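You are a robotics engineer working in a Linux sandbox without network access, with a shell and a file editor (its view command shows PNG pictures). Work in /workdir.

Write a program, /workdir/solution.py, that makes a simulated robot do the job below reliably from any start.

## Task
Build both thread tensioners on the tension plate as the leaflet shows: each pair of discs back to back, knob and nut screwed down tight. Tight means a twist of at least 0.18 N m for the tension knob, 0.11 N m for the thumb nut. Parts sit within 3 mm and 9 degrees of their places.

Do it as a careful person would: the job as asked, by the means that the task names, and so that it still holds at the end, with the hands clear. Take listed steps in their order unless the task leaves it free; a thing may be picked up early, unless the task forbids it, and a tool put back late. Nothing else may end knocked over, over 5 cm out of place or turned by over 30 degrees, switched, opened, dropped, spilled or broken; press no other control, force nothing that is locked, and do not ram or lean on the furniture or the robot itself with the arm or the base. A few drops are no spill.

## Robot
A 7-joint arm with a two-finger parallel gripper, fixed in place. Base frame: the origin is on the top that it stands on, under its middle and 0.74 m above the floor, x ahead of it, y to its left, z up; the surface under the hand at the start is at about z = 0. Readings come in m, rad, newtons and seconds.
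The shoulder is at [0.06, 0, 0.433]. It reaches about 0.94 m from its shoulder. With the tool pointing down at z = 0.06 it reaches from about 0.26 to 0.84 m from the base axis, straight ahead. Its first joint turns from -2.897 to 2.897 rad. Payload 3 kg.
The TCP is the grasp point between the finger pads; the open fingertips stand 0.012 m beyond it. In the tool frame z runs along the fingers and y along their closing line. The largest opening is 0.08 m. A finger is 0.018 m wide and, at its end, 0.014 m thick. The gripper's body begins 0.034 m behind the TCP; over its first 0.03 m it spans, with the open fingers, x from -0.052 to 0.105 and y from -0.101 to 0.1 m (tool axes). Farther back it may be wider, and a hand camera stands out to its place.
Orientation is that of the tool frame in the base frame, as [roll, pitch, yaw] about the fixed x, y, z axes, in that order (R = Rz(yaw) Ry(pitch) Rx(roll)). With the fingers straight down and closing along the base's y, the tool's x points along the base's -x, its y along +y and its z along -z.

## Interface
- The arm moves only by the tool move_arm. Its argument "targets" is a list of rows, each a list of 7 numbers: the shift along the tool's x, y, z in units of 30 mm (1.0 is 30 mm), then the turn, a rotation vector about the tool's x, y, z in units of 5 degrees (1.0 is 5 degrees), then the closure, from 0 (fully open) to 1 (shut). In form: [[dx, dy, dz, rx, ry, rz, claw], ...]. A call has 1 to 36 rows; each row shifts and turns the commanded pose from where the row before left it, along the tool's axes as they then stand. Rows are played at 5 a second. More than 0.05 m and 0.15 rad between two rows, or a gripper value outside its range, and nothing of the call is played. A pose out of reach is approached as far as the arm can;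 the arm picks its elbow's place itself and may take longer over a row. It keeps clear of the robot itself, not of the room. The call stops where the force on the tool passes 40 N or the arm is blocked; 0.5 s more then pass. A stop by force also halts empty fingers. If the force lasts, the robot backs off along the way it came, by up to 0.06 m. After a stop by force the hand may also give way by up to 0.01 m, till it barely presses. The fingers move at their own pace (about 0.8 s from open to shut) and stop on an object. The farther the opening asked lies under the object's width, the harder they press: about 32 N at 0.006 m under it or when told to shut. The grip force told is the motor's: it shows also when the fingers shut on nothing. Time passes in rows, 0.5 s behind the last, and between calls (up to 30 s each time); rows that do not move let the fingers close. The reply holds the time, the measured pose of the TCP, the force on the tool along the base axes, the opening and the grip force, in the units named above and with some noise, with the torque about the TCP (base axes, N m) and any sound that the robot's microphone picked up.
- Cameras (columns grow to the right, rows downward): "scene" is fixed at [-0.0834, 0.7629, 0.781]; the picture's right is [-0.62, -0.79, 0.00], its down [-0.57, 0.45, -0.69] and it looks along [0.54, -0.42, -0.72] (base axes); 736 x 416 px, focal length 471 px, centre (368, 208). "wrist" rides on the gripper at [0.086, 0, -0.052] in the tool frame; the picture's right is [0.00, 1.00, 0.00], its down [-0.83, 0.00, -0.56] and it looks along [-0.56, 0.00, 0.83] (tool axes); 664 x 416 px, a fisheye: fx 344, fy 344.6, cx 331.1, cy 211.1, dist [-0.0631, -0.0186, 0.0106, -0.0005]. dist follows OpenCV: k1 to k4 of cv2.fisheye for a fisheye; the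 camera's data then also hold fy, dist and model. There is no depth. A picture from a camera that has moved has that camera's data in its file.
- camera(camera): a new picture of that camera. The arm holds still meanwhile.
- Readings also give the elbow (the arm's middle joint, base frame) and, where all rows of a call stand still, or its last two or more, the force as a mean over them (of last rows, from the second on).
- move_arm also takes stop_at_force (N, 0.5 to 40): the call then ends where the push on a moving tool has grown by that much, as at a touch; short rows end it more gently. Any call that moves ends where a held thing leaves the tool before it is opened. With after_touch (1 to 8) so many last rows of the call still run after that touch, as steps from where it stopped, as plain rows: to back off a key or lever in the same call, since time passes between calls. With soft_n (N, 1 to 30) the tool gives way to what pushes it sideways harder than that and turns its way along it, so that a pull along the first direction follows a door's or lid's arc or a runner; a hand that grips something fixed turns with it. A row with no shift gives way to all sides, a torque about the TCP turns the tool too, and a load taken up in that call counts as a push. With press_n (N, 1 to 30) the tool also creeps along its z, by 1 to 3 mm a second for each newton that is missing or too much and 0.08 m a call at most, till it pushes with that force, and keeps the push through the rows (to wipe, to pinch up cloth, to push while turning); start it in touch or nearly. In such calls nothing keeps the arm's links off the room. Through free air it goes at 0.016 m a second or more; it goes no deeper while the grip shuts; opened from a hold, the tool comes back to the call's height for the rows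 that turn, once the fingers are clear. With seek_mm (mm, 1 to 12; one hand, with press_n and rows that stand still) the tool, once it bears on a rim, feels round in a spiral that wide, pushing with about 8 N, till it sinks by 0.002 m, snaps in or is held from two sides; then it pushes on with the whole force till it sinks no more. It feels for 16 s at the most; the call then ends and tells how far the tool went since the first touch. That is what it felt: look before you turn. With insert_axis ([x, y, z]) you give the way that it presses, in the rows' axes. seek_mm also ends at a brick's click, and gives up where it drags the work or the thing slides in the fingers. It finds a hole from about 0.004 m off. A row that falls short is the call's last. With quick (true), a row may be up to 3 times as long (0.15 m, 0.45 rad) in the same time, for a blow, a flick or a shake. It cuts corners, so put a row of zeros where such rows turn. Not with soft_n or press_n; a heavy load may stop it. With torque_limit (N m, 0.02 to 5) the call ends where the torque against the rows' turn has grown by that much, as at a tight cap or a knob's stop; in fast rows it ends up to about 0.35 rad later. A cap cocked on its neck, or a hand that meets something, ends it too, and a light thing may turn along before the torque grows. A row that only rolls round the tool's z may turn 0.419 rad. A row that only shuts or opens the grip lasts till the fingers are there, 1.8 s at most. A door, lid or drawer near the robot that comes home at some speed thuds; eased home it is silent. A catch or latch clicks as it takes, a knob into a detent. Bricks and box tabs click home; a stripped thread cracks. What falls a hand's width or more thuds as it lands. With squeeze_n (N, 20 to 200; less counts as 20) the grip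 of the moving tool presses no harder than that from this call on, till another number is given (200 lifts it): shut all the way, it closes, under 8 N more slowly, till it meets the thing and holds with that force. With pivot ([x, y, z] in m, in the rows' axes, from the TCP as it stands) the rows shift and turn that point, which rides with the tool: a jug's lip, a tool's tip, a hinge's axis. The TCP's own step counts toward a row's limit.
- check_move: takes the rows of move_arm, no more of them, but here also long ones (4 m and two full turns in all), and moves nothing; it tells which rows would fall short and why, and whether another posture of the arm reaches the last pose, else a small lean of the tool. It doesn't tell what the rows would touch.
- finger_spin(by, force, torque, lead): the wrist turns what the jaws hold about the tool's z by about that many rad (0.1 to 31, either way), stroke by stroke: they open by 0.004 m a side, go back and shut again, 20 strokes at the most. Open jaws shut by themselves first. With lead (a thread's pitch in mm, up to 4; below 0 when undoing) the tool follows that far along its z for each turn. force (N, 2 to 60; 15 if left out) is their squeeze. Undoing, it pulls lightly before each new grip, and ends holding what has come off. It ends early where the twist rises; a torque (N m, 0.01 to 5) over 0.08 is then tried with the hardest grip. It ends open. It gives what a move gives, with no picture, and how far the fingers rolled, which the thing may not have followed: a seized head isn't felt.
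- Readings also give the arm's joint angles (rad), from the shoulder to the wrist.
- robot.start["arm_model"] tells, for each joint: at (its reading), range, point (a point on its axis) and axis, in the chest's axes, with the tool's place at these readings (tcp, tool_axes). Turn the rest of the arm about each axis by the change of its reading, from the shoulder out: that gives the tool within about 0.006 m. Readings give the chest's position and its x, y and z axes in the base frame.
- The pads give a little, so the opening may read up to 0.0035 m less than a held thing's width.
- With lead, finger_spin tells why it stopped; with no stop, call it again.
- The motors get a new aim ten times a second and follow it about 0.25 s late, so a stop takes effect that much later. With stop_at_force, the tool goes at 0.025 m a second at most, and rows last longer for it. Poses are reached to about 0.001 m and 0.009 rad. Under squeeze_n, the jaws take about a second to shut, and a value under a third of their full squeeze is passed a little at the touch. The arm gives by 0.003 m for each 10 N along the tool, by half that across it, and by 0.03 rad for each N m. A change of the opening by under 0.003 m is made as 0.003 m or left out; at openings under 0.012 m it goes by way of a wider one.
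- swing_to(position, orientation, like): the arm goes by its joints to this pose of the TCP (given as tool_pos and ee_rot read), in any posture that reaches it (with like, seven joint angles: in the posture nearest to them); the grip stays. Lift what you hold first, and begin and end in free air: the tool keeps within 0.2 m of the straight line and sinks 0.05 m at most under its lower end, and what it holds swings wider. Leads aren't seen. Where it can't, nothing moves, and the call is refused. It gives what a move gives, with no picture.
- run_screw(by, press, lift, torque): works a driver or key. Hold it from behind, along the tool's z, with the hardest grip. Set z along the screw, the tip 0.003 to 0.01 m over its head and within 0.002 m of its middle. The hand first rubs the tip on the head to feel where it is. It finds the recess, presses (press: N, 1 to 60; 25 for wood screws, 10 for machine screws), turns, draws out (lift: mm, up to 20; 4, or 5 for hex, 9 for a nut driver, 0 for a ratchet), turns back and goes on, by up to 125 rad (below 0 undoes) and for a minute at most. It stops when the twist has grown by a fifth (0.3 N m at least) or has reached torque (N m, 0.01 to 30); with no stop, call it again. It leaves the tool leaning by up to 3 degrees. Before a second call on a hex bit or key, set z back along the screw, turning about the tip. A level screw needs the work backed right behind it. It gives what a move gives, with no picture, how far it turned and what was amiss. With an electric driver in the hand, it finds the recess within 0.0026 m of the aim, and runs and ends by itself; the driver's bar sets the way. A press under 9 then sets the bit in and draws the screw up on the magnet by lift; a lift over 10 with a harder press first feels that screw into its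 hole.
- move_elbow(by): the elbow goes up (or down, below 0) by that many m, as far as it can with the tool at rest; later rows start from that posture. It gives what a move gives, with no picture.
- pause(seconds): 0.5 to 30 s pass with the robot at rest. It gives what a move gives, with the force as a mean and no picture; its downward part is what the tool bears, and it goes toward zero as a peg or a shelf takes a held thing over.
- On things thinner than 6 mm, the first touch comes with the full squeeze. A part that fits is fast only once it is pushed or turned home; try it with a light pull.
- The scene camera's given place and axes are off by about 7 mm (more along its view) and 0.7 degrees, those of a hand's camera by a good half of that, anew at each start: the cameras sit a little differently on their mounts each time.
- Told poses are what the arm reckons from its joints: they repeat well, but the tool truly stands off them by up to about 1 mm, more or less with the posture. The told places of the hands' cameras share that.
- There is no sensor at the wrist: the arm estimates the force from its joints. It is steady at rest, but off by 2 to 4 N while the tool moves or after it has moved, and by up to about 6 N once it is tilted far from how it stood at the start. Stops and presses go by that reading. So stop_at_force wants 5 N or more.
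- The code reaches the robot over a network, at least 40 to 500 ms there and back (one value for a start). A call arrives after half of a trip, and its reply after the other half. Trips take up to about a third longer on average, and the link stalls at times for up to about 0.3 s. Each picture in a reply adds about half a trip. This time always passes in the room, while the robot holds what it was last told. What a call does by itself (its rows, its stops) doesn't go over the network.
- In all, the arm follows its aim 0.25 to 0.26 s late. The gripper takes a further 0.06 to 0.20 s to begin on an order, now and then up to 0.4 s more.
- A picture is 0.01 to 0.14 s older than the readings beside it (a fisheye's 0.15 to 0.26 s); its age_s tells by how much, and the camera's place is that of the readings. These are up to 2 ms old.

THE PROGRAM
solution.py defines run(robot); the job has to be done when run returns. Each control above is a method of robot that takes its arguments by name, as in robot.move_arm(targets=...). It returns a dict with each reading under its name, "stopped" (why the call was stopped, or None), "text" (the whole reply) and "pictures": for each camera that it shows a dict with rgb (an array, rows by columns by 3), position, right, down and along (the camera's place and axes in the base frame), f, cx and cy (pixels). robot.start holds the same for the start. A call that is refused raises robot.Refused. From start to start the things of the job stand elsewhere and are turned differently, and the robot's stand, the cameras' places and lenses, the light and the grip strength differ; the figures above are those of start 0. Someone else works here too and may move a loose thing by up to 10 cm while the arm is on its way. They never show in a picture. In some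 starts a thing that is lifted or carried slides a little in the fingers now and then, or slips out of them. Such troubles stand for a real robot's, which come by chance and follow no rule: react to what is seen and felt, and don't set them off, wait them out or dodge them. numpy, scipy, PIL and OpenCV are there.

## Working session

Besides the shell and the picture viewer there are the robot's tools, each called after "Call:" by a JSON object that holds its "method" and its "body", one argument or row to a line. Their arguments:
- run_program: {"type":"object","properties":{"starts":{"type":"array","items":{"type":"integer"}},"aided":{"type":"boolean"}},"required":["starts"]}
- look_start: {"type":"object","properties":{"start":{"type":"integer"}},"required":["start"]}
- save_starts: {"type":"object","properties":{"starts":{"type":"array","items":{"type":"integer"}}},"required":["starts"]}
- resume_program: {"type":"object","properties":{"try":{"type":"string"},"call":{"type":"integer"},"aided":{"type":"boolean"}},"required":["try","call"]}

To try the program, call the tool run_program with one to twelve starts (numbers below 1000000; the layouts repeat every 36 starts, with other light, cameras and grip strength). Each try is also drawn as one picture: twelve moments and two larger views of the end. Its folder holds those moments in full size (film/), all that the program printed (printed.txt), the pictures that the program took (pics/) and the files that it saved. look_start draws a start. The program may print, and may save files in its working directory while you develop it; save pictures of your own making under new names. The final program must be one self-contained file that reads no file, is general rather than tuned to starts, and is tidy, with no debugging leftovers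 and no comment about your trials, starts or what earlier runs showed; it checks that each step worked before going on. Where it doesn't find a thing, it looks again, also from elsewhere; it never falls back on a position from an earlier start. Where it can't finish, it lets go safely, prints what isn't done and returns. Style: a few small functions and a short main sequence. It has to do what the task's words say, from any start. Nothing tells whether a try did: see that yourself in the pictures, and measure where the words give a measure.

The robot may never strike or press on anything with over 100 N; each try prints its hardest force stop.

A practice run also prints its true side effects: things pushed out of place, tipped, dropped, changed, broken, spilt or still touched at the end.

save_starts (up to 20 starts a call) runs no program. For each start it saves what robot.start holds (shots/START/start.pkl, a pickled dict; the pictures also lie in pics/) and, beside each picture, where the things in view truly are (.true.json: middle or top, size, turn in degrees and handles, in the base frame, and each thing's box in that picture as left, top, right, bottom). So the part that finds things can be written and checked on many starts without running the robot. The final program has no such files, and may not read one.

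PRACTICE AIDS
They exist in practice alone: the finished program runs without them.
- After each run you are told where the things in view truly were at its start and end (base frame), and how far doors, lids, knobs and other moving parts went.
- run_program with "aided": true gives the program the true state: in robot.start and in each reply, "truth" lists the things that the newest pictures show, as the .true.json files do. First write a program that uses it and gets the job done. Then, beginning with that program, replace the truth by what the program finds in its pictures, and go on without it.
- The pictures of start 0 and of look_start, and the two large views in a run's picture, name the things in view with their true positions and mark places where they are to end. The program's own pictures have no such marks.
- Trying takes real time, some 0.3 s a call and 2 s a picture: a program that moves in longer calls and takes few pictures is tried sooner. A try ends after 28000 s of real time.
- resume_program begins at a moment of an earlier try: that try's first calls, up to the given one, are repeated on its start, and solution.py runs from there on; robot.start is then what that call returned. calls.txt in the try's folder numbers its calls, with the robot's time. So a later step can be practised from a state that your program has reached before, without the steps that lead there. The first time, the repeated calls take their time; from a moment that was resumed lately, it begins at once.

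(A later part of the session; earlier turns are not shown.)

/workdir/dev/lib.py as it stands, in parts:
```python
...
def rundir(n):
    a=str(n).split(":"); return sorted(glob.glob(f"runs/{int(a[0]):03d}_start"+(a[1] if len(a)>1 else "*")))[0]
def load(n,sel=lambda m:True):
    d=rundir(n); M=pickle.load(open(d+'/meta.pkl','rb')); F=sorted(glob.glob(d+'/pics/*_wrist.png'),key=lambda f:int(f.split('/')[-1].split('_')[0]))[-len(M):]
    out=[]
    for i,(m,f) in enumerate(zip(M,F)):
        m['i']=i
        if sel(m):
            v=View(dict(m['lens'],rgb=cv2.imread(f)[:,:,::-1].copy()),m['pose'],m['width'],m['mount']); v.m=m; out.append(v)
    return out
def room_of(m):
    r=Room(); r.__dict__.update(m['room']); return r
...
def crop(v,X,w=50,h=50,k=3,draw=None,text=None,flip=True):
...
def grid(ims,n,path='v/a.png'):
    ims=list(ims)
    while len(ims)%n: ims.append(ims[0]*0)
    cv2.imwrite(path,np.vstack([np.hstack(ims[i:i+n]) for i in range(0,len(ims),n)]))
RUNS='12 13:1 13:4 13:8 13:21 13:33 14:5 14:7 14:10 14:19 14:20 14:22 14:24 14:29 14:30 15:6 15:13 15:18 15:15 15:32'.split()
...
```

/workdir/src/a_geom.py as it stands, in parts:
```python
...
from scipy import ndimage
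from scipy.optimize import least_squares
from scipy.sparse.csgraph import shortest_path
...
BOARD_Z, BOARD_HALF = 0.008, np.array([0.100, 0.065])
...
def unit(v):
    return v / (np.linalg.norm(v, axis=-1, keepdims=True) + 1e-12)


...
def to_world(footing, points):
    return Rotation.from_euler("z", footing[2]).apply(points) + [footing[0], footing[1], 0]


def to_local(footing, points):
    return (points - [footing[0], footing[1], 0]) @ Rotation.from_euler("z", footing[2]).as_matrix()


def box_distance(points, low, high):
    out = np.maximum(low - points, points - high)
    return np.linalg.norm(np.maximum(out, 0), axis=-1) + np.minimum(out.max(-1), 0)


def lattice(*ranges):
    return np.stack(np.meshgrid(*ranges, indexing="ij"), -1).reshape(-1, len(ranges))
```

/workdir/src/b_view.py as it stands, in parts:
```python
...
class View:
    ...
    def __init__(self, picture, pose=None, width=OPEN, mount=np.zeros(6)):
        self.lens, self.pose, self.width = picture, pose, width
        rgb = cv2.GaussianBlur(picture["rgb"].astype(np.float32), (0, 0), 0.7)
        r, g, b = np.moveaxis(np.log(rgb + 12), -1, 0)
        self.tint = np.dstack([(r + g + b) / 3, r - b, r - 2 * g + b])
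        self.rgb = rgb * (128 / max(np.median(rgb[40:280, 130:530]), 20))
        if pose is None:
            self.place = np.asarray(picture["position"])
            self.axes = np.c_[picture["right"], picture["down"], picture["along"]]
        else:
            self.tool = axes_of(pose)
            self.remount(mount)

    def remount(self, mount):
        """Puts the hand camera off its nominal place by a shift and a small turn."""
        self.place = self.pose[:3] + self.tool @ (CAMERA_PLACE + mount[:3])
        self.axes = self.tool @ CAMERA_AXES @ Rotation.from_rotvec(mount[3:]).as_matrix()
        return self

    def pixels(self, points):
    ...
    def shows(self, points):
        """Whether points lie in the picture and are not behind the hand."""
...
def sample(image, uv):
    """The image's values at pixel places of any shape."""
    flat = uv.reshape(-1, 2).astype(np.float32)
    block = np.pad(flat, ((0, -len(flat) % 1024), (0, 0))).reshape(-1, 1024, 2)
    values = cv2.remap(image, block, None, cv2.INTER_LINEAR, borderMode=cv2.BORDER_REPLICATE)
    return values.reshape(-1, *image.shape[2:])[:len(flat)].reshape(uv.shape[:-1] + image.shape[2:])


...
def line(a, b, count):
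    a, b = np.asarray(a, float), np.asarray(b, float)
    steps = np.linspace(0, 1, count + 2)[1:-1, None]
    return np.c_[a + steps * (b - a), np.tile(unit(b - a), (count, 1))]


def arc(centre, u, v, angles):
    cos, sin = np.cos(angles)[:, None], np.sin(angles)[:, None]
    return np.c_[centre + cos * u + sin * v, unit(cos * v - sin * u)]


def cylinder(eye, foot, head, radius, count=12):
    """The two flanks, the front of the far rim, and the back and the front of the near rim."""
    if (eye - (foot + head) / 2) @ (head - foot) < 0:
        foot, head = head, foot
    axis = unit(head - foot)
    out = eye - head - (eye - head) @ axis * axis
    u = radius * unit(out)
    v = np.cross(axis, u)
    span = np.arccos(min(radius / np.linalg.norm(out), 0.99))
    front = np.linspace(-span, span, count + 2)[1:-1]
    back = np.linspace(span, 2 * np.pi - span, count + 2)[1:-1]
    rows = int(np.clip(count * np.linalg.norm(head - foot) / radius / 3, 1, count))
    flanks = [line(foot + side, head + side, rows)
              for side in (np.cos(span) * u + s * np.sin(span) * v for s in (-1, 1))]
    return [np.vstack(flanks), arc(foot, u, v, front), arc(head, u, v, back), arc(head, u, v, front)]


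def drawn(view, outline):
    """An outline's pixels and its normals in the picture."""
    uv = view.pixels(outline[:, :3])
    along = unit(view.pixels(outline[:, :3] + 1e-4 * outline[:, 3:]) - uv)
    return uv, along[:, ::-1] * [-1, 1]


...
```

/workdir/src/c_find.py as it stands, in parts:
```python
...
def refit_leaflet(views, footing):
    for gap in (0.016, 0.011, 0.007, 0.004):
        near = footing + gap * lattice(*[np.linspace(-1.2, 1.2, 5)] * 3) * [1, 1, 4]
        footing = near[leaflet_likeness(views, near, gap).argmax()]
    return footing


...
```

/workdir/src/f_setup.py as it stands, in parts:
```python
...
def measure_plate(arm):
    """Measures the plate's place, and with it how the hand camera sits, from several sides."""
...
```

View /workdir/v/a.png

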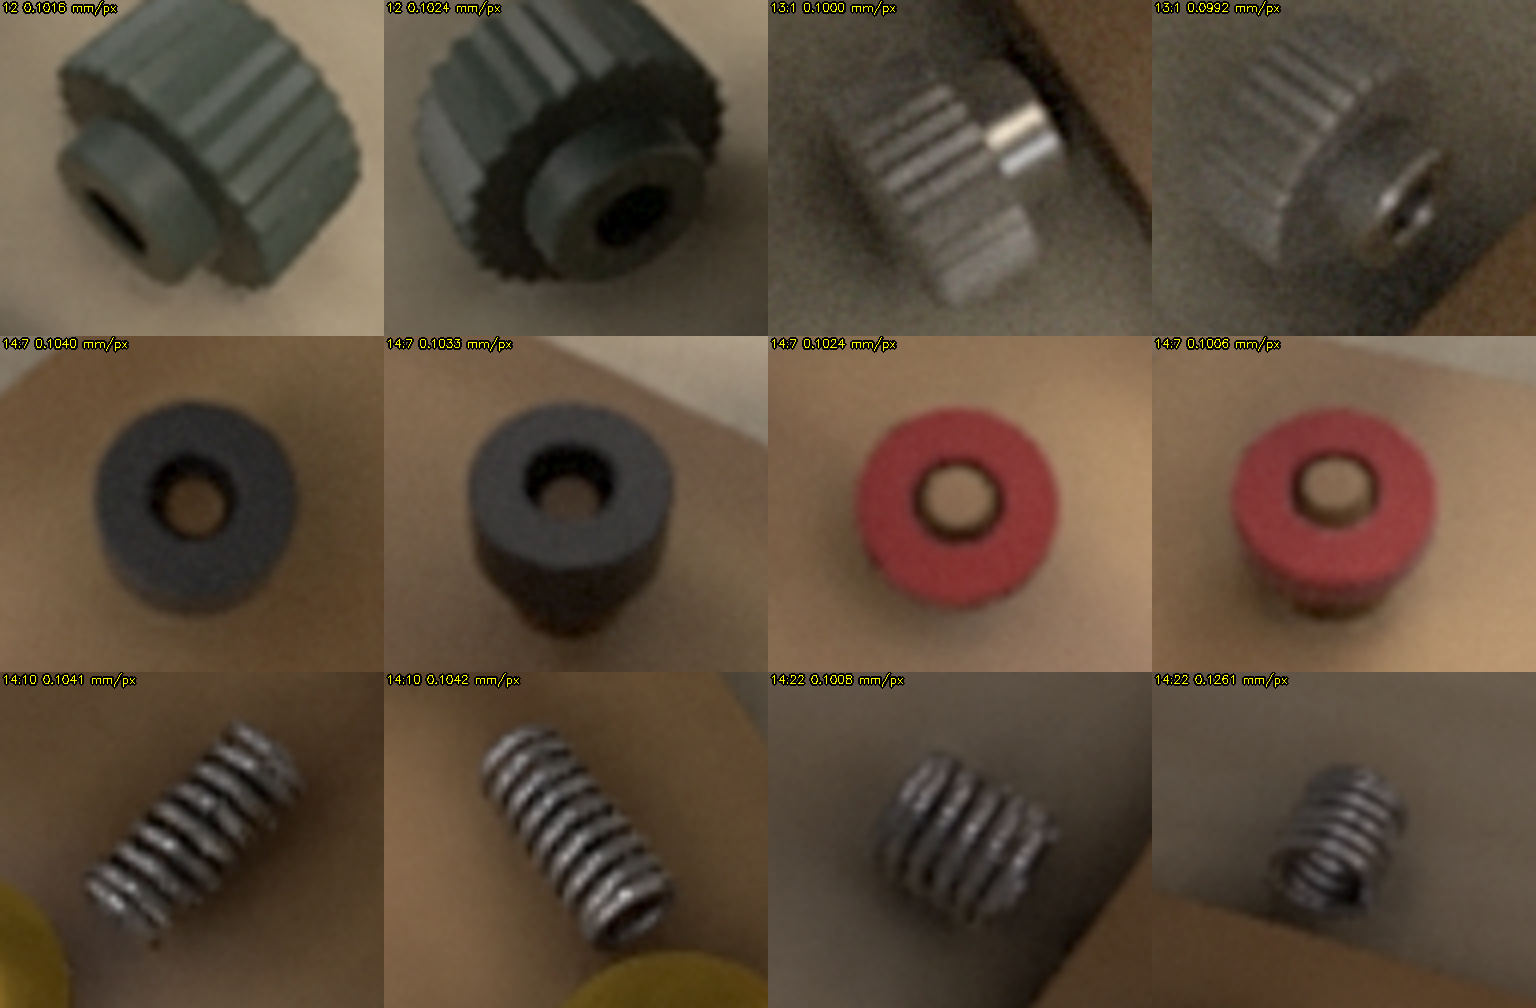

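```bash
cd /workdir && cat > src/d_parts.py <<'E'
# ---------------------------------------------------------------- finding the parts
# A part's centre is the middle of the band that the fingers take; its axis points up once mounted.

Part = namedtuple("Part", "kind centre axis score")


def axis_of(tilt, heading):
    return np.stack([np.sin(tilt) * np.cos(heading), np.sin(tilt) * np.sin(heading), np.cos(tilt)], -1)


def reach_down(kind, axis):
    """How far a part with this axis reaches below its centre."""
    rims = [(kind.band / 2, kind.radius), (-kind.band / 2, kind.radius),
            (kind.top, kind.bore), (kind.bottom, kind.hub or kind.bore)]
    return max(radius * np.hypot(*axis[:2]) - along * axis[2] for along, radius in rims)


def cues(view, kind, white):
    """Layers that tell how hue changes towards the kind's, how edges run and how alike the colour is."""
    def slopes(image):
        return np.stack([cv2.Sobel(image, -1, dx, 1 - dx) / 8 for dx in (1, 0)], -1)

    if view.edges is None:
        x, y = np.moveaxis(slopes(view.tint * np.float32([1, 0.7, 0.4])), -1, 0)
        tensor = cv2.GaussianBlur(np.stack([x * x - y * y, 2 * x * y, x * x + y * y], -1).sum(2), (0, 0), 1.0)
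        view.edges = tensor[..., :2] / (tensor[..., 2:] + 0.03 * np.sqrt(tensor[..., 2:]) + 1e-9)
    off = np.linalg.norm(cv2.GaussianBlur(view.tint[..., 1:], (0, 0), 1.0) - np.float32(white + kind.hue), axis=-1)
    off /= np.float32(np.linalg.norm(WOOD_HUE - kind.hue))
    rise = slopes(off)
    rise /= np.hypot(np.linalg.norm(rise, axis=-1, keepdims=True), 0.1)
    return np.dstack([rise, view.edges, 1 - 2 * np.clip(off - 0.2, 0, 0.8)])


def pattern(view, kind, centre, axis):
    """Pixel offsets from the part's centre, and the weights that the cues have there."""
    rims = cylinder(view.place, centre - axis * kind.band / 2, centre + axis * kind.band / 2, kind.radius)
    facing = unit(view.place - centre) @ axis
    u = unit(np.cross(np.cross(axis, view.place - centre), axis))
    v = np.cross(axis, u)
    wall, around, front = kind.wall, np.linspace(0, 6, 12), np.linspace(-1, 1, 7)
    pieces = [(rims[0], wall, wall), (rims[1], wall, wall), (rims[2], 1, 1), (rims[3], 1 - wall, 1 - wall / 2)]
    if kind.hub and facing < 0.6:
        hub = cylinder(view.place, centre + axis * kind.bottom, centre - axis * kind.band / 2, kind.hub, 6)
        pieces += [(hub[0], 0.5, 1), (hub[1 if facing > 0 else 2], 0.5, 1)]
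    elif not kind.hub and abs(facing) > 0.4:
        mouth = centre + axis * kind.mouths[int(facing > 0)]
        pieces.append((arc(mouth, kind.bore * u, kind.bore * v, around), 0, 1))
    if kind.ribs:
        ribs = np.vstack([arc(centre + axis * kind.band * k, kind.radius * u, kind.radius * v, front)
                          for k in (-0.2, 0.2)])
        ribs[:, 3:] = axis if kind.ribs == "along" else ribs[:, 3:]
        pieces.append((ribs, 0, 1 - facing ** 2))
    uv, normal = drawn(view, np.vstack([piece[0] for piece in pieces]))
    border, edge = np.vstack([np.tile(piece[1:], (len(piece[0]), 1)) for piece in pieces]).T
    offsets = uv - view.pixels(centre)
    x, y = normal.T * np.sign((normal * offsets).sum(1))
    border, edge, none = border / border.sum(), edge / edge.sum(), 0 * x
    weights = np.c_[0.3 * border * x, 0.3 * border * y, 0.5 * edge * (x * x - y * y), edge * x * y, none]
    inner = np.c_[none, none, none, none, 0.2 * border][border > 0]
    return np.vstack([offsets, 0.7 * offsets[border > 0]]), np.vstack([weights, inner]).astype(np.float32)


class Matcher:
    """Tells where in some pictures a part of one kind fits best."""

    def __init__(self, kind, views, white):
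        self.kind, self.views = kind, views
        self.layers = [cues(view, kind, white) for view in views]

    def scores(self, centres, axis):
        """How well the part fits at each of some centres that lie close together."""
        total = 0
        for view, layers in zip(self.views, self.layers):
            offsets, weights = pattern(view, self.kind, centres.mean(0), axis)
            total += sample(layers, view.pixels(centres)[:, None] + offsets).reshape(len(centres), -1) @ weights.ravel()
        return total / len(self.views)

    def rests(self, floors):
        """The ways the part may have come to rest: axis, heights of the centre and how unusual it is."""
        kind = self.kind
        for sign in (1,) if kind.either_way else (1, -1):
            heights = list(floors + reach_down(kind, sign * UP))
            if kind.pegged and BOARD_Z in floors:
                heights.append(PEG_SEAT - sign * kind.mouths[int(sign < 0)])
            yield sign * UP, heights, 0.01 * (sign < 0)
        flat = kind.band < 0.6 * kind.radius
        for tilt, step in ((0.3, 45), (0.6, 30)) if flat else ((0.45, 45), (np.pi / 2, 15)):
            for axis in axis_of(*lattice([tilt], np.radians(np.arange(0, 360, step))).T):
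                lifts = floors[0] + np.arange(0, 0.011, 0.002) if tilt < 1 else floors
                yield axis, lifts + reach_down(kind, axis), 0.03

    def refine(self, centre, axis, loose):
        """The best fit nearby. Loose tells how freely x, y, z and the axis may change (m, rad)."""
        def placed(x):
            return centre + x[:3] * 0.001, unit(axis + x[3:] * 0.08 @ sides)

        def cost(x):
            place, direction = placed(x)
            strain = x * [0.001, 0.001, 0.001, 0.08, 0.08] / np.r_[loose, loose[3]]
            return 0.01 * strain @ strain - self.scores(place[None], direction)[0]

        sides = null_space(axis[None]).T
        options = {"initial_simplex": np.vstack([np.zeros(5), np.eye(5)]), "xatol": 0.04, "fatol": 1e-3}
        best = minimize(cost, np.zeros(5), method="Nelder-Mead", options=options)
        return Part(self.kind, *placed(best.x), -best.fun)

    def rough(self, spot, floors, within, step):
        """The best fit for each way of resting near the spot, the best first."""
        ticks, found = np.arange(-within, within + step / 2, step), []
        for axis, heights, unusual in self.rests(floors):
            centres = lattice(spot[0] + ticks, spot[1] + ticks, heights)
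            scores = self.scores(centres, axis) - unusual
            found.append(Part(self.kind, centres[scores.argmax()], axis, scores.max()))
        return sorted(found, key=lambda part: -part.score)


E
python3 - <<'E'
p='/workdir/src/a_geom.py'; s=open(p).read()
s=s.replace("from scipy.optimize import least_squares","from scipy.linalg import null_space\nfrom scipy.optimize import least_squares, minimize")
s=s.replace("\nUP = ","""PEG_SEAT, PEG_TOP, PEG_ROWS = 0.018, 0.024, ([-0.07, 0, 0.07], [-0.035, 0.035])
WOOD_HUE = np.array([0.2, -0.06])

# Lengths along a part's axis count from the middle of its band. The mouths are the ends of its bore.
# A hue is log(red / blue) and log(red * blue / green ** 2); wall tells how well the band's side shows.
Kind = namedtuple("Kind", "name radius band bottom top bore mouths hue wall ribs hub either_way pegged",
                  defaults=(1, None, 0, False, False))
STEEL, BRASS, PALE = (0, 0), (1.14, -0.66), (0.05, -0.02)
FELT = Kind("felt washer", 0.0102, 0.005, -0.0025, 0.0025, 0.0047, (-0.0025, 0.0025), (0.85, 0.95), 0.8,
            either_way=True, pegged=True)
LARGE_DOME = Kind("lower large disc", 0.018, 0.003, -0.0015, 0.0045, 0.0047, (0.0025, 0.0045), STEEL, 0.15, pegged=True)
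LARGE_DISH = Kind("upper large disc", 0.018, 0.003, -0.0045, 0.0015, 0.0047, (-0.0045, -0.0025), STEEL, 0.15, pegged=True)
SMALL_DOME = LARGE_DOME._replace(name="lower small disc", radius=0.013, bore=0.0037, hue=BRASS)
SMALL_DISH = LARGE_DISH._replace(name="upper small disc", radius=0.013, bore=0.0037, hue=BRASS)
COLLAR = Kind("pressure collar", 0.0102, 0.010, -0.005, 0.005, 0.0047, (-0.005, 0.005), (-0.05, 0.03), 0.6,
              either_way=True, pegged=True)
LARGE_SPRING = Kind("large spring", 0.007, 0.015, -0.0075, 0.0075, 0.0053, (-0.0075, 0.0075), STEEL,
                    ribs="around", either_way=True)
SMALL_SPRING = Kind("small spring", 0.0055, 0.024, -0.012, 0.012, 0.004, (-0.012, 0.012), STEEL,
                    ribs="around", either_way=True)
RING = Kind("scale ring", 0.0168, 0.009, -0.0045, 0.0075, 0.0047, (-0.0045, 0.0075), PALE, 0.6, "along")
KNOB = Kind("tension knob", 0.015, 0.014, -0.015, 0.007, 0.0045, (), (-0.06, -0.16), 0.9, "along", 0.009)
NUT = Kind("thumb nut", 0.012, 0.011, -0.0125, 0.0055, 0.0035, (), PALE, 0.4, "along", 0.006)
KINDS = [FELT, LARGE_DOME, LARGE_DISH, COLLAR, LARGE_SPRING, RING, KNOB, SMALL_DOME, SMALL_DISH, SMALL_SPRING, NUT]

UP = """,1)
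open(p,'w').write(s)
p='/workdir/src/b_view.py'; s=open(p).read()
s=s.replace("self.lens, self.pose, self.width = picture, pose, width","self.lens, self.pose, self.width, self.edges = picture, pose, width, None")
open(p,'w').write(s)
E
cat >> dev/lib.py <<'E'
def kind_of(t):
    n=t['name']; d=t['tilt']>90
    return {'felt washer':FELT,'large tension disc':LARGE_DOME if d else LARGE_DISH,'small tension disc':SMALL_DOME if d else SMALL_DISH,'pressure collar':COLLAR,'large coil spring':LARGE_SPRING,'small coil spring':SMALL_SPRING,'scale ring':RING,'tension knob':KNOB,'thumb nut':NUT}[n]
def white_of(V,room):
    P=to_world(room.plate,lattice(np.linspace(-.08,.08,20),np.linspace(-.033,.033,9),[.028]))
    return np.median(np.vstack([sample(v.tint,v.remount(V[-1].m['mount']).pixels(P))[v.shows(P)] for v in V if v.m['tag']=='plate']),0)[1:]
def pairs(V):
    D={}
    for v in V:
        if v.m['tag'][0]=='near': D.setdefault(str(v.m['tag'][1]),[]).append(v)
    return [(vs[0].m['tag'][1],vs) for vs in D.values() if len(vs)==2]
def floors_at(room,c):
    d=min(box_distance(to_local(b,np.r_[c[:2],0]),[*-BOARD_HALF,-1],[*BOARD_HALF,1]) for b in room.boards)
    return np.array([0.]*int(d>-.015)+[BOARD_Z]*int(d<.015))
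E
cat > dev/t14.py <<'E'
from lib import *
import collections
np.set_printoptions(precision=2)
S=collections.defaultdict(list); rng=np.random.default_rng(0); t0=time.time()
for r in RUNS:
    V=load(r); room=room_of(V[-1].m); white=white_of(V,room)
    for t,vs in pairs(V):
        k=kind_of(t); c=np.array(t['centre']); m=Matcher(k,vs,white)
        R=m.rough(c+rng.normal(0,.002,3),floors_at(room,c),.009,.0012)
        F=[m.refine(p.centre,p.axis,[.003,.003,.003,.3]) for p in R[:3]]; p=max(F,key=lambda p:p.score)
        e=(p.centre+p.axis*(k.top+k.bottom)/2-c)*1e3; tilt=np.degrees(np.arccos(p.axis[2])); tt=t['tilt'] if k not in(LARGE_DOME,SMALL_DOME) else 180-t['tilt']
        if tt>3 or abs(e).max()>2 or abs(tilt-tt)>8: print(r,k.name,e,round(tilt),tt,np.array([q.score for q in R[:3]]),np.array([q.score for q in F]))
        else: S[k.name].append([*e,tilt,R[0].score,p.score])
for k in S: print(k.ljust(18),np.mean(S[k],0),np.std(S[k],0),np.min(S[k],0)[-2:])
print(time.time()-t0)
E
python3 dev/t14.py
```

```text
12 large spring [-1.25 -0.24  2.85] 7 0 [0.5  0.47 0.45] [0.56 0.56 0.53]
12 thumb nut [-5.04  1.06  0.11] 166 0 [0.59 0.56 0.5 ] [0.63 0.64 0.58]
12 lower small disc [-0.68  0.45  3.78] 2 0 [0.63 0.62 0.62] [0.76 0.76 0.76]
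12 upper large disc [-0.87  0.43  3.77] 4 0 [0.68 0.67 0.67] [0.73 0.83 0.83]
12 small spring [-0.03  0.45  3.46] 1 0 [0.47 0.34 0.31] [0.59 0.56 0.47]
12 scale ring [-0.62  0.39  3.98] 6 0 [0.66 0.58 0.52] [0.71 0.73 0.74]
12 upper small disc [-0.31  0.52  2.44] 3 0 [0.67 0.66 0.66] [0.75 0.71 0.73]
12 lower large disc [-1.35  1.24  2.44] 13 0 [0.63 0.61 0.6 ] [0.69 0.69 0.7 ]
12 pressure collar [-0.25  1.08  2.81] 6 0 [0.64 0.63 0.63] [0.75 0.76 0.73]
12 tension knob [ 0.01  3.83 -2.93] 18 96 [0.43 0.39 0.39] [0.47 0.47 0.56]
12 felt washer [0.03 0.48 2.53] 7 0 [0.72 0.71 0.7 ] [0.76 0.77 0.77]
13:1 thumb nut [-0.49 -0.03  1.82] 97 94 [0.3  0.28 0.27] [0.46 0.42 0.45]
13:1 lower large disc [-0.85 -0.41  1.35] 10 0 [0.73 0.72 0.71] [0.82 0.83 0.83]
13:1 pressure collar [ 0.37 -2.04 -2.16] 20 0 [0.8  0.79 0.77] [0.83 0.84 0.85]
13:1 tension knob [ 0.02 -0.01 -3.13] 5 0 [0.49 0.43 0.42] [0.56 0.5  0.53]
13:4 large spring [-1.31  0.19  2.16] 7 0 [0.53 0.52 0.46] [0.6  0.58 0.55]
13:4 lower small disc [-0.09  0.52  5.46] 2 0 [0.7  0.68 0.68] [0.77 0.76 0.72]
13:4 thumb nut [0.75 1.05 2.51] 3 0 [0.41 0.37 0.35] [0.48 0.48 0.44]
13:4 upper large disc [0.81 0.51 3.83] 3 0 [0.66 0.64 0.63] [0.82 0.82 0.82]
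13:4 small spring [0.4  1.1  4.13] 2 0 [0.41 0.36 0.35] [0.57 0.54 0.5 ]
13:4 lower large disc [0.71 1.02 4.13] 0 0 [0.65 0.65 0.64] [0.83 0.83 0.83]
13:4 upper small disc [0.03 1.23 3.16] 13 0 [0.69 0.68 0.68] [0.79 0.78 0.75]
13:4 pressure collar [-0.72  1.16  3.67] 18 0 [0.69 0.61 0.6 ] [0.73 0.71 0.7 ]
13:4 felt washer [0.56 0.87 2.97] 12 0 [0.7  0.69 0.69] [0.79 0.78 0.79]
13:4 scale ring [0.79 1.43 3.84] 7 0 [0.65 0.59 0.58] [0.75 0.76 0.76]
13:8 large spring [ 0.11 -0.29  0.91] 87 90 [0.44 0.44 0.44] [0.53 0.53 0.45]
13:8 thumb nut [ 0.5  -4.16  4.55] 32 0 [0.48 0.4  0.38] [0.53 0.53 0.5 ]
13:8 upper small disc [ 0.62 -0.85 -1.28] 16 0 [0.65 0.64 0.63] [0.72 0.71 0.72]
13:8 scale ring [-0.36 -0.43  1.1 ] 8 7 [0.58 0.57 0.56] [0.72 0.69 0.73]
13:8 felt washer [-0.73 -0.53 -0.48] 13 0 [0.78 0.74 0.73] [0.8  0.8  0.79]
13:8 tension knob [ 0.05 -0.46 -2.36] 14 0 [0.45 0.43 0.42] [0.57 0.47 0.53]
13:21 small spring [-0.29 -0.18 -0.17] 86 90 [0.36 0.36 0.35] [0.44 0.44 0.44]
13:21 tension knob [ 0.03  0.42 -3.44] 5 0 [0.43 0.4  0.38] [0.5  0.45 0.48]
13:33 large spring [-0.05  1.25 -0.3 ] 13 0 [0.58 0.45 0.43] [0.63 0.65 0.65]
13:33 scale ring [ 0.1  -0.09  0.55] 18 19 [0.61 0.49 0.45] [0.71 0.7  0.48]
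13:33 tension knob [0.04 0.04 3.48] 21 0 [0.44 0.42 0.41] [0.46 0.43 0.54]
14:5 large spring [-1.7   0.14  1.17] 14 0 [0.61 0.57 0.55] [0.71 0.7  0.66]
14:5 scale ring [-0.06 -0.36  0.71] 25 22 [0.74 0.67 0.63] [0.81 0.8  0.81]
14:5 tension knob [ 0.07 -0.14 -2.98] 8 0 [0.56 0.45 0.43] [0.59 0.57 0.48]
14:7 tension knob [ 0.73 -0.65 -2.68] 11 0 [0.47 0.4  0.38] [0.5  0.48 0.5 ]
14:7 scale ring [ 0.03 -0.31  2.27] 19 19 [0.74 0.66 0.64] [0.81 0.8  0.77]
14:10 small spring [ 0.61  0.12 -0.27] 93 90 [0.48 0.48 0.33] [0.54 0.54 0.54]
14:10 tension knob [0.21 0.83 2.77] 23 0 [0.41 0.4  0.4 ] [0.51 0.42 0.49]
14:19 large spring [-1.71  2.36  0.92] 19 0 [0.65 0.62 0.57] [0.74 0.78 0.76]
14:19 small spring [  9.29 -11.14  15.14] 28 90 [0.3  0.27 0.27] [0.4  0.35 0.34]
14:19 tension knob [ 0.29 -0.86  0.18] 15 0 [0.48 0.46 0.42] [0.52 0.53 0.55]
14:19 upper small disc [-0.76  0.53  0.2 ] 10 0 [0.75 0.72 0.71] [0.81 0.81 0.81]
14:20 thumb nut [-1.98  1.31  0.85] 23 0 [0.57 0.46 0.45] [0.61 0.54 0.61]
14:20 large spring [ 1.75 -1.16  3.76] 27 0 [0.49 0.44 0.43] [0.62 0.59 0.61]
14:20 tension knob [-0.69 -0.86 -2.39] 6 0 [0.5  0.45 0.45] [0.55 0.53 0.54]
14:20 upper small disc [ 0.44  0.1  -0.97] 12 0 [0.65 0.65 0.64] [0.7 0.7 0.7]
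14:20 scale ring [-1.38 -0.17  3.29] 20 19 [0.81 0.8  0.78] [0.89 0.87 0.9 ]
14:22 large spring [-0.82  0.58  0.29] 89 90 [0.46 0.46 0.45] [0.52 0.52 0.51]
14:22 scale ring [-0.27  0.07  0.32] 34 36 [0.57 0.47 0.44] [0.73 0.73 0.72]
14:22 upper small disc [ 0.5   0.29 -0.65] 15 0 [0.7  0.69 0.68] [0.78 0.78 0.77]
14:22 pressure collar [ 2.39  0.47 -1.7 ] 22 0 [0.83 0.81 0.78] [0.87 0.87 0.86]
14:22 tension knob [ 3.06  0.   -5.23] 19 0 [0.61 0.57 0.56] [0.63 0.65 0.67]
14:24 large spring [-0.24  0.48  0.49] 93 90 [0.39 0.39 0.39] [0.46 0.46 0.46]
14:24 tension knob [ 2.19 -0.24 -0.64] 26 0 [0.4  0.36 0.34] [0.51 0.48 0.53]
14:24 upper small disc [ 0.94 -0.53 -0.28] 9 0 [0.7  0.69 0.68] [0.76 0.76 0.76]
14:29 scale ring [0.39 0.15 0.09] 22 26 [0.59 0.49 0.48] [0.71 0.51 0.57]
14:29 pressure collar [0.46 1.34 0.3 ] 10 0 [0.77 0.71 0.67] [0.79 0.77 0.78]
14:30 thumb nut [ 0.16  2.71 -0.46] 21 0 [0.65 0.57 0.54] [0.64 0.64 0.65]
14:30 scale ring [-0.59 -0.15  1.53] 18 18 [0.77 0.66 0.66] [0.82 0.67 0.77]
14:30 tension knob [-0.06 -0.29 -2.15] 9 0 [0.55 0.49 0.47] [0.61 0.56 0.55]
15:6 tension knob [0.84 0.35 1.39] 25 0 [0.43 0.4  0.4 ] [0.46 0.49 0.43]
15:6 upper small disc [ 1.14 -0.07  0.45] 13 0 [0.68 0.66 0.65] [0.74 0.73 0.75]
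15:6 pressure collar [0.9  0.71 0.7 ] 11 0 [0.7  0.7  0.68] [0.77 0.77 0.78]
15:6 felt washer [ 0.73 -1.41 -2.05] 3 0 [0.75 0.72 0.72] [0.78 0.78 0.78]
15:13 large spring [-0.34 -0.98  3.24] 18 90 [0.4  0.4  0.38] [0.48 0.49 0.49]
15:13 upper small disc [ 0.24 -0.39 -0.87] 10 0 [0.7  0.69 0.67] [0.77 0.76 0.76]
15:18 upper small disc [-0.61 -0.04 -0.94] 15 0 [0.79 0.78 0.75] [0.83 0.83 0.83]
15:18 pressure collar [-0.73 -0.24 -0.01] 8 0 [0.85 0.81 0.81] [0.87 0.86 0.87]
15:15 thumb nut [-1.88  0.38 -0.93] 13 0 [0.56 0.5  0.47] [0.63 0.64 0.66]
15:15 tension knob [ 0.91 -0.45 -3.43] 12 0 [0.54 0.47 0.46] [0.6  0.57 0.52]
15:32 tension knob [ 0.69 -0.01 -2.65] 11 0 [0.49 0.46 0.45] [0.56 0.54 0.53]
15:32 scale ring [-0.66  0.59  0.43] 13 14 [0.74 0.71 0.7 ] [0.82 0.82 0.81]
lower small disc   [-0.24  0.06  0.24  2.18  0.73  0.77] [0.51 0.49 0.29 0.84 0.03 0.02] [0.69 0.73]
upper large disc   [-0.01  0.08  0.39  2.11  0.77  0.83] [0.45 0.44 0.33 1.6  0.04 0.05] [0.68 0.67]
large spring       [ 0.07  0.24 -0.11  2.83  0.66  0.69] [0.5  0.48 0.54 1.2  0.07 0.05] [0.53 0.62]
small spring       [-0.07  0.22  0.24  1.59  0.61  0.64] [0.55 0.39 0.35 0.66 0.05 0.04] [0.55 0.57]
upper small disc   [ 0.04  0.   -0.56  5.16  0.72  0.77] [0.16 0.49 0.5  1.57 0.03 0.03] [0.66 0.72]
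felt washer        [ 0.   -0.06 -0.7   2.77  0.78  0.8 ] [0.41 0.4  0.37 1.35 0.02 0.01] [0.73 0.77]
tension knob       [ 0.76  0.29 -0.96  5.75  0.48  0.55] [0.71 0.83 0.91 0.88 0.02 0.03] [0.45 0.52]
lower large disc   [-0.13  0.01  0.94  2.15  0.75  0.82] [0.54 0.31 0.39 1.07 0.05 0.04] [0.6  0.68]
pressure collar    [-0.06  0.05 -0.01  4.33  0.79  0.81] [0.35 0.49 0.37 1.52 0.03 0.03] [0.72 0.76]
thumb nut          [ 0.02  0.54 -0.6   2.19  0.54  0.58] [0.45 0.29 0.27 1.22 0.06 0.06] [0.45 0.52]
scale ring         [-0.04  0.08  0.53  4.1   0.73  0.78] [0.42 0.56 0.34 2.19 0.04 0.02] [0.68 0.76]
154.02646327018738
```

```bash
cd /workdir && cat > dev/recal.py <<'E'
from lib import *
class A: pass
for r in RUNS[:6]:
    V=load(r,lambda m:m['tag']=='plate'); a=A(); a.room=room_of(V[0].m); a.mount=np.zeros(6); it=iter(V); a.look_at=lambda *x:next(it)
    measure_plate(a); M=pickle.load(open(rundir(r)+'/meta.pkl','rb'))
    for m in M[7:]: m['mount']=a.mount; m['room']['plate']=a.room.plate; m['room']['rise']=a.room.rise
    pickle.dump(M,open(rundir(r)+'/meta.pkl','wb'))
for r in RUNS:
    V=load(r,lambda m:m['i']<8); M=pickle.load(open(rundir(r)+'/meta.pkl','rb'))
    f=refit_leaflet([v.remount(M[-1]['mount']) for v in V[:7]],M[-1]['room']['leaflet'])
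    for m in M[7:]: m['room']['leaflet']=f
    pickle.dump(M,open(rundir(r)+'/meta.pkl','wb'))
E
python3 dev/recal.py >/dev/null
cat > dev/t15.py <<'E'
from lib import *
ims=[]
for r in ['14:5','14:7','14:22']:
    V=load(r,lambda m:m['tag'][0]=='near')
    for t,vs in pairs(V):
        k=kind_of(t)
        if k not in (KNOB,NUT): continue
        c=np.r_[t['centre'][:2],t['foot_top_z'][0]-k.bottom]
        for v in vs: ims.append(crop(v,c,48,42,4,np.vstack(cylinder(v.place,c-UP*k.band/2,c+UP*k.band/2,k.radius))))
grid(ims,4)
E
python3 dev/t15.py
```

```text
(no output)
```

View /workdir/v/a.png

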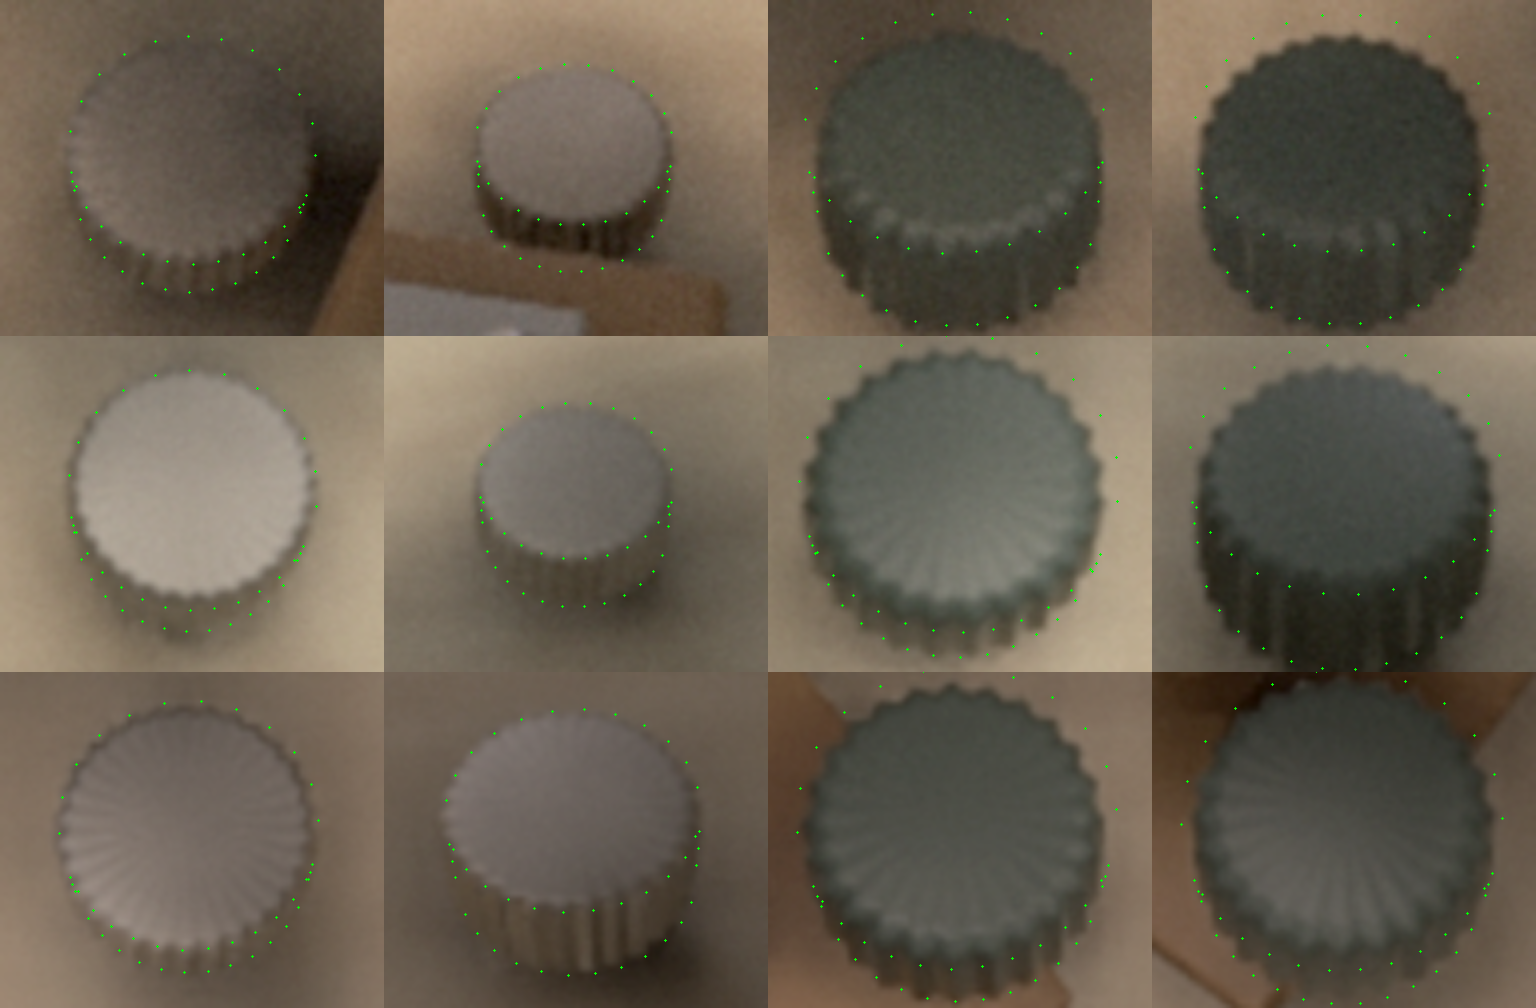

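```bash
cd /workdir && python3 - <<'E'
p='/workdir/src/b_view.py'; s=open(p).read()
a=s.index("def cylinder"); b=s.index("def drawn")
s=s[:a]+'''def cylinder(eye, foot, head, radius, count=12, taper=0):
    """The two flanks, the front of the far rim, and the back and the front of the near rim."""
    far, near = radius, radius - taper
    if (eye - (foot + head) / 2) @ (head - foot) < 0:
        foot, head, far, near = head, foot, near, far
    axis = unit(head - foot)
    out = eye - head - (eye - head) @ axis * axis
    u = unit(out)
    v = np.cross(axis, u)
    span = np.arccos(min(radius / np.linalg.norm(out), 0.99))
    front = np.linspace(-span, span, count + 2)[1:-1]
    back = np.linspace(span, 2 * np.pi - span, count + 2)[1:-1]
    rows = int(np.clip(count * np.linalg.norm(head - foot) / radius / 3, 1, count))
    flanks = [line(foot + far * side, head + near * side, rows)
              for side in (np.cos(span) * u + s * np.sin(span) * v for s in (-1, 1))]
    return [np.vstack(flanks), arc(foot, far * u, far * v, front),
            arc(head, near * u, near * v, back), arc(head, near * u, near * v, front)]


'''+s[b:]
open(p,'w').write(s)
p='/workdir/src/d_parts.py'; s=open(p).read()
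s=s.replace("centre + axis * kind.band / 2, kind.radius)","centre + axis * kind.band / 2, kind.radius, 16, kind.taper)")
s=s.replace("slopes(view.tint * np.float32([1, 0.7, 0.4]))","slopes(cv2.GaussianBlur(view.tint, (0, 0), 0.8) * np.float32([1, 0.8, 0.5]))").replace("0.03 * np.sqrt","0.025 * np.sqrt")
open(p,'w').write(s)
p='/workdir/src/a_geom.py'; s=open(p).read()
s=s.replace('hub either_way pegged"','hub taper either_way pegged"').replace("(1, None, 0, False, False)","(1, None, 0, 0, False, False)").replace('"along", 0.009)','"along", 0.009, 0.0012)')
open(p,'w').write(s)
E
cat > dev/t16.py <<'E'
from lib import *
np.set_printoptions(precision=2)
W={}
for r in RUNS[::2]:
    V=load(r,lambda m:m['i']<8); W[r]=white_of(V,room_of(V[-1].m))
for k in KINDS:
    D=[]
    for r in W:
        for t,vs in pairs(load(r,lambda m:m['tag'][0]=='near' and kind_of(m['tag'][1])==k)):
            if t['tilt'] not in (0,180): continue
            D.append([Matcher(k,vs,W[r]),np.r_[t['centre'][:2],t['foot_top_z'][0]-k.bottom]])
    def mk(x): return k._replace(radius=k.radius+x[0],taper=k.taper+x[0]-x[1],band=k.band+x[3]-x[2],bore=k.bore+x[4],mouths=tuple(np.array(k.mouths)+x[5]-(x[2]+x[3])/2))
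    def tot(x):
        s=0; x=x*1e-3
        for m,c in D:
            m.kind=mk(x); s+=m.scores(c+L+[0,0,(x[2]+x[3])/2],UP).max()
        return -s/len(D)+.002e6*x@x
    L=lattice(*[np.linspace(-.0012,.0012,9)]*2,[0])
    o=minimize(tot,np.zeros(6),method='Nelder-Mead',options=dict(initial_simplex=np.vstack([np.zeros(6),-.5*np.eye(6)]),xatol=.05,fatol=1e-3))
    print(k.name.ljust(18),'rlow rhigh zlow zhigh bore mouth',o.x,round(tot(np.zeros(6)),2),round(o.fun,2))
E
python3 dev/t16.py
```

```text
felt washer        rlow rhigh zlow zhigh bore mouth [-0.28 -0.04  0.41 -0.36  0.03  0.02] -0.82 -0.83
lower large disc   rlow rhigh zlow zhigh bore mouth [-0.48  0.26  0.15  0.29  0.05  0.19] -0.84 -0.85
upper large disc   rlow rhigh zlow zhigh bore mouth [-0.42 -0.01  0.48  0.28  0.03  0.59] -0.83 -0.84
pressure collar    rlow rhigh zlow zhigh bore mouth [-0.61 -0.04  0.82 -0.16  0.04 -0.14] -0.82 -0.83
large spring       rlow rhigh zlow zhigh bore mouth [-0.68  0.03  0.49  0.01 -0.08 -0.14] -0.64 -0.66
scale ring         rlow rhigh zlow zhigh bore mouth [-0.34  0.29 -0.06  0.3  -0.31  0.03] -0.75 -0.77
tension knob       rlow rhigh zlow zhigh bore mouth [-0.18 -0.02 -0.38 -1.18 -0.2  -0.03] -0.6 -0.62
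lower small disc   rlow rhigh zlow zhigh bore mouth [-0.07  0.29  0.01 -0.42 -0.03  0.34] -0.8 -0.81
upper small disc   rlow rhigh zlow zhigh bore mouth [ 0.01  0.23 -0.02 -1.03  0.04  0.77] -0.77 -0.79
small spring       rlow rhigh zlow zhigh bore mouth [-0.34 -0.15  0.14  0.15  0.11 -0.25] -0.62 -0.63
thumb nut          rlow rhigh zlow zhigh bore mouth [-1.27 -0.28  2.03 -0.44 -0.11 -0.03] -0.6 -0.65
```

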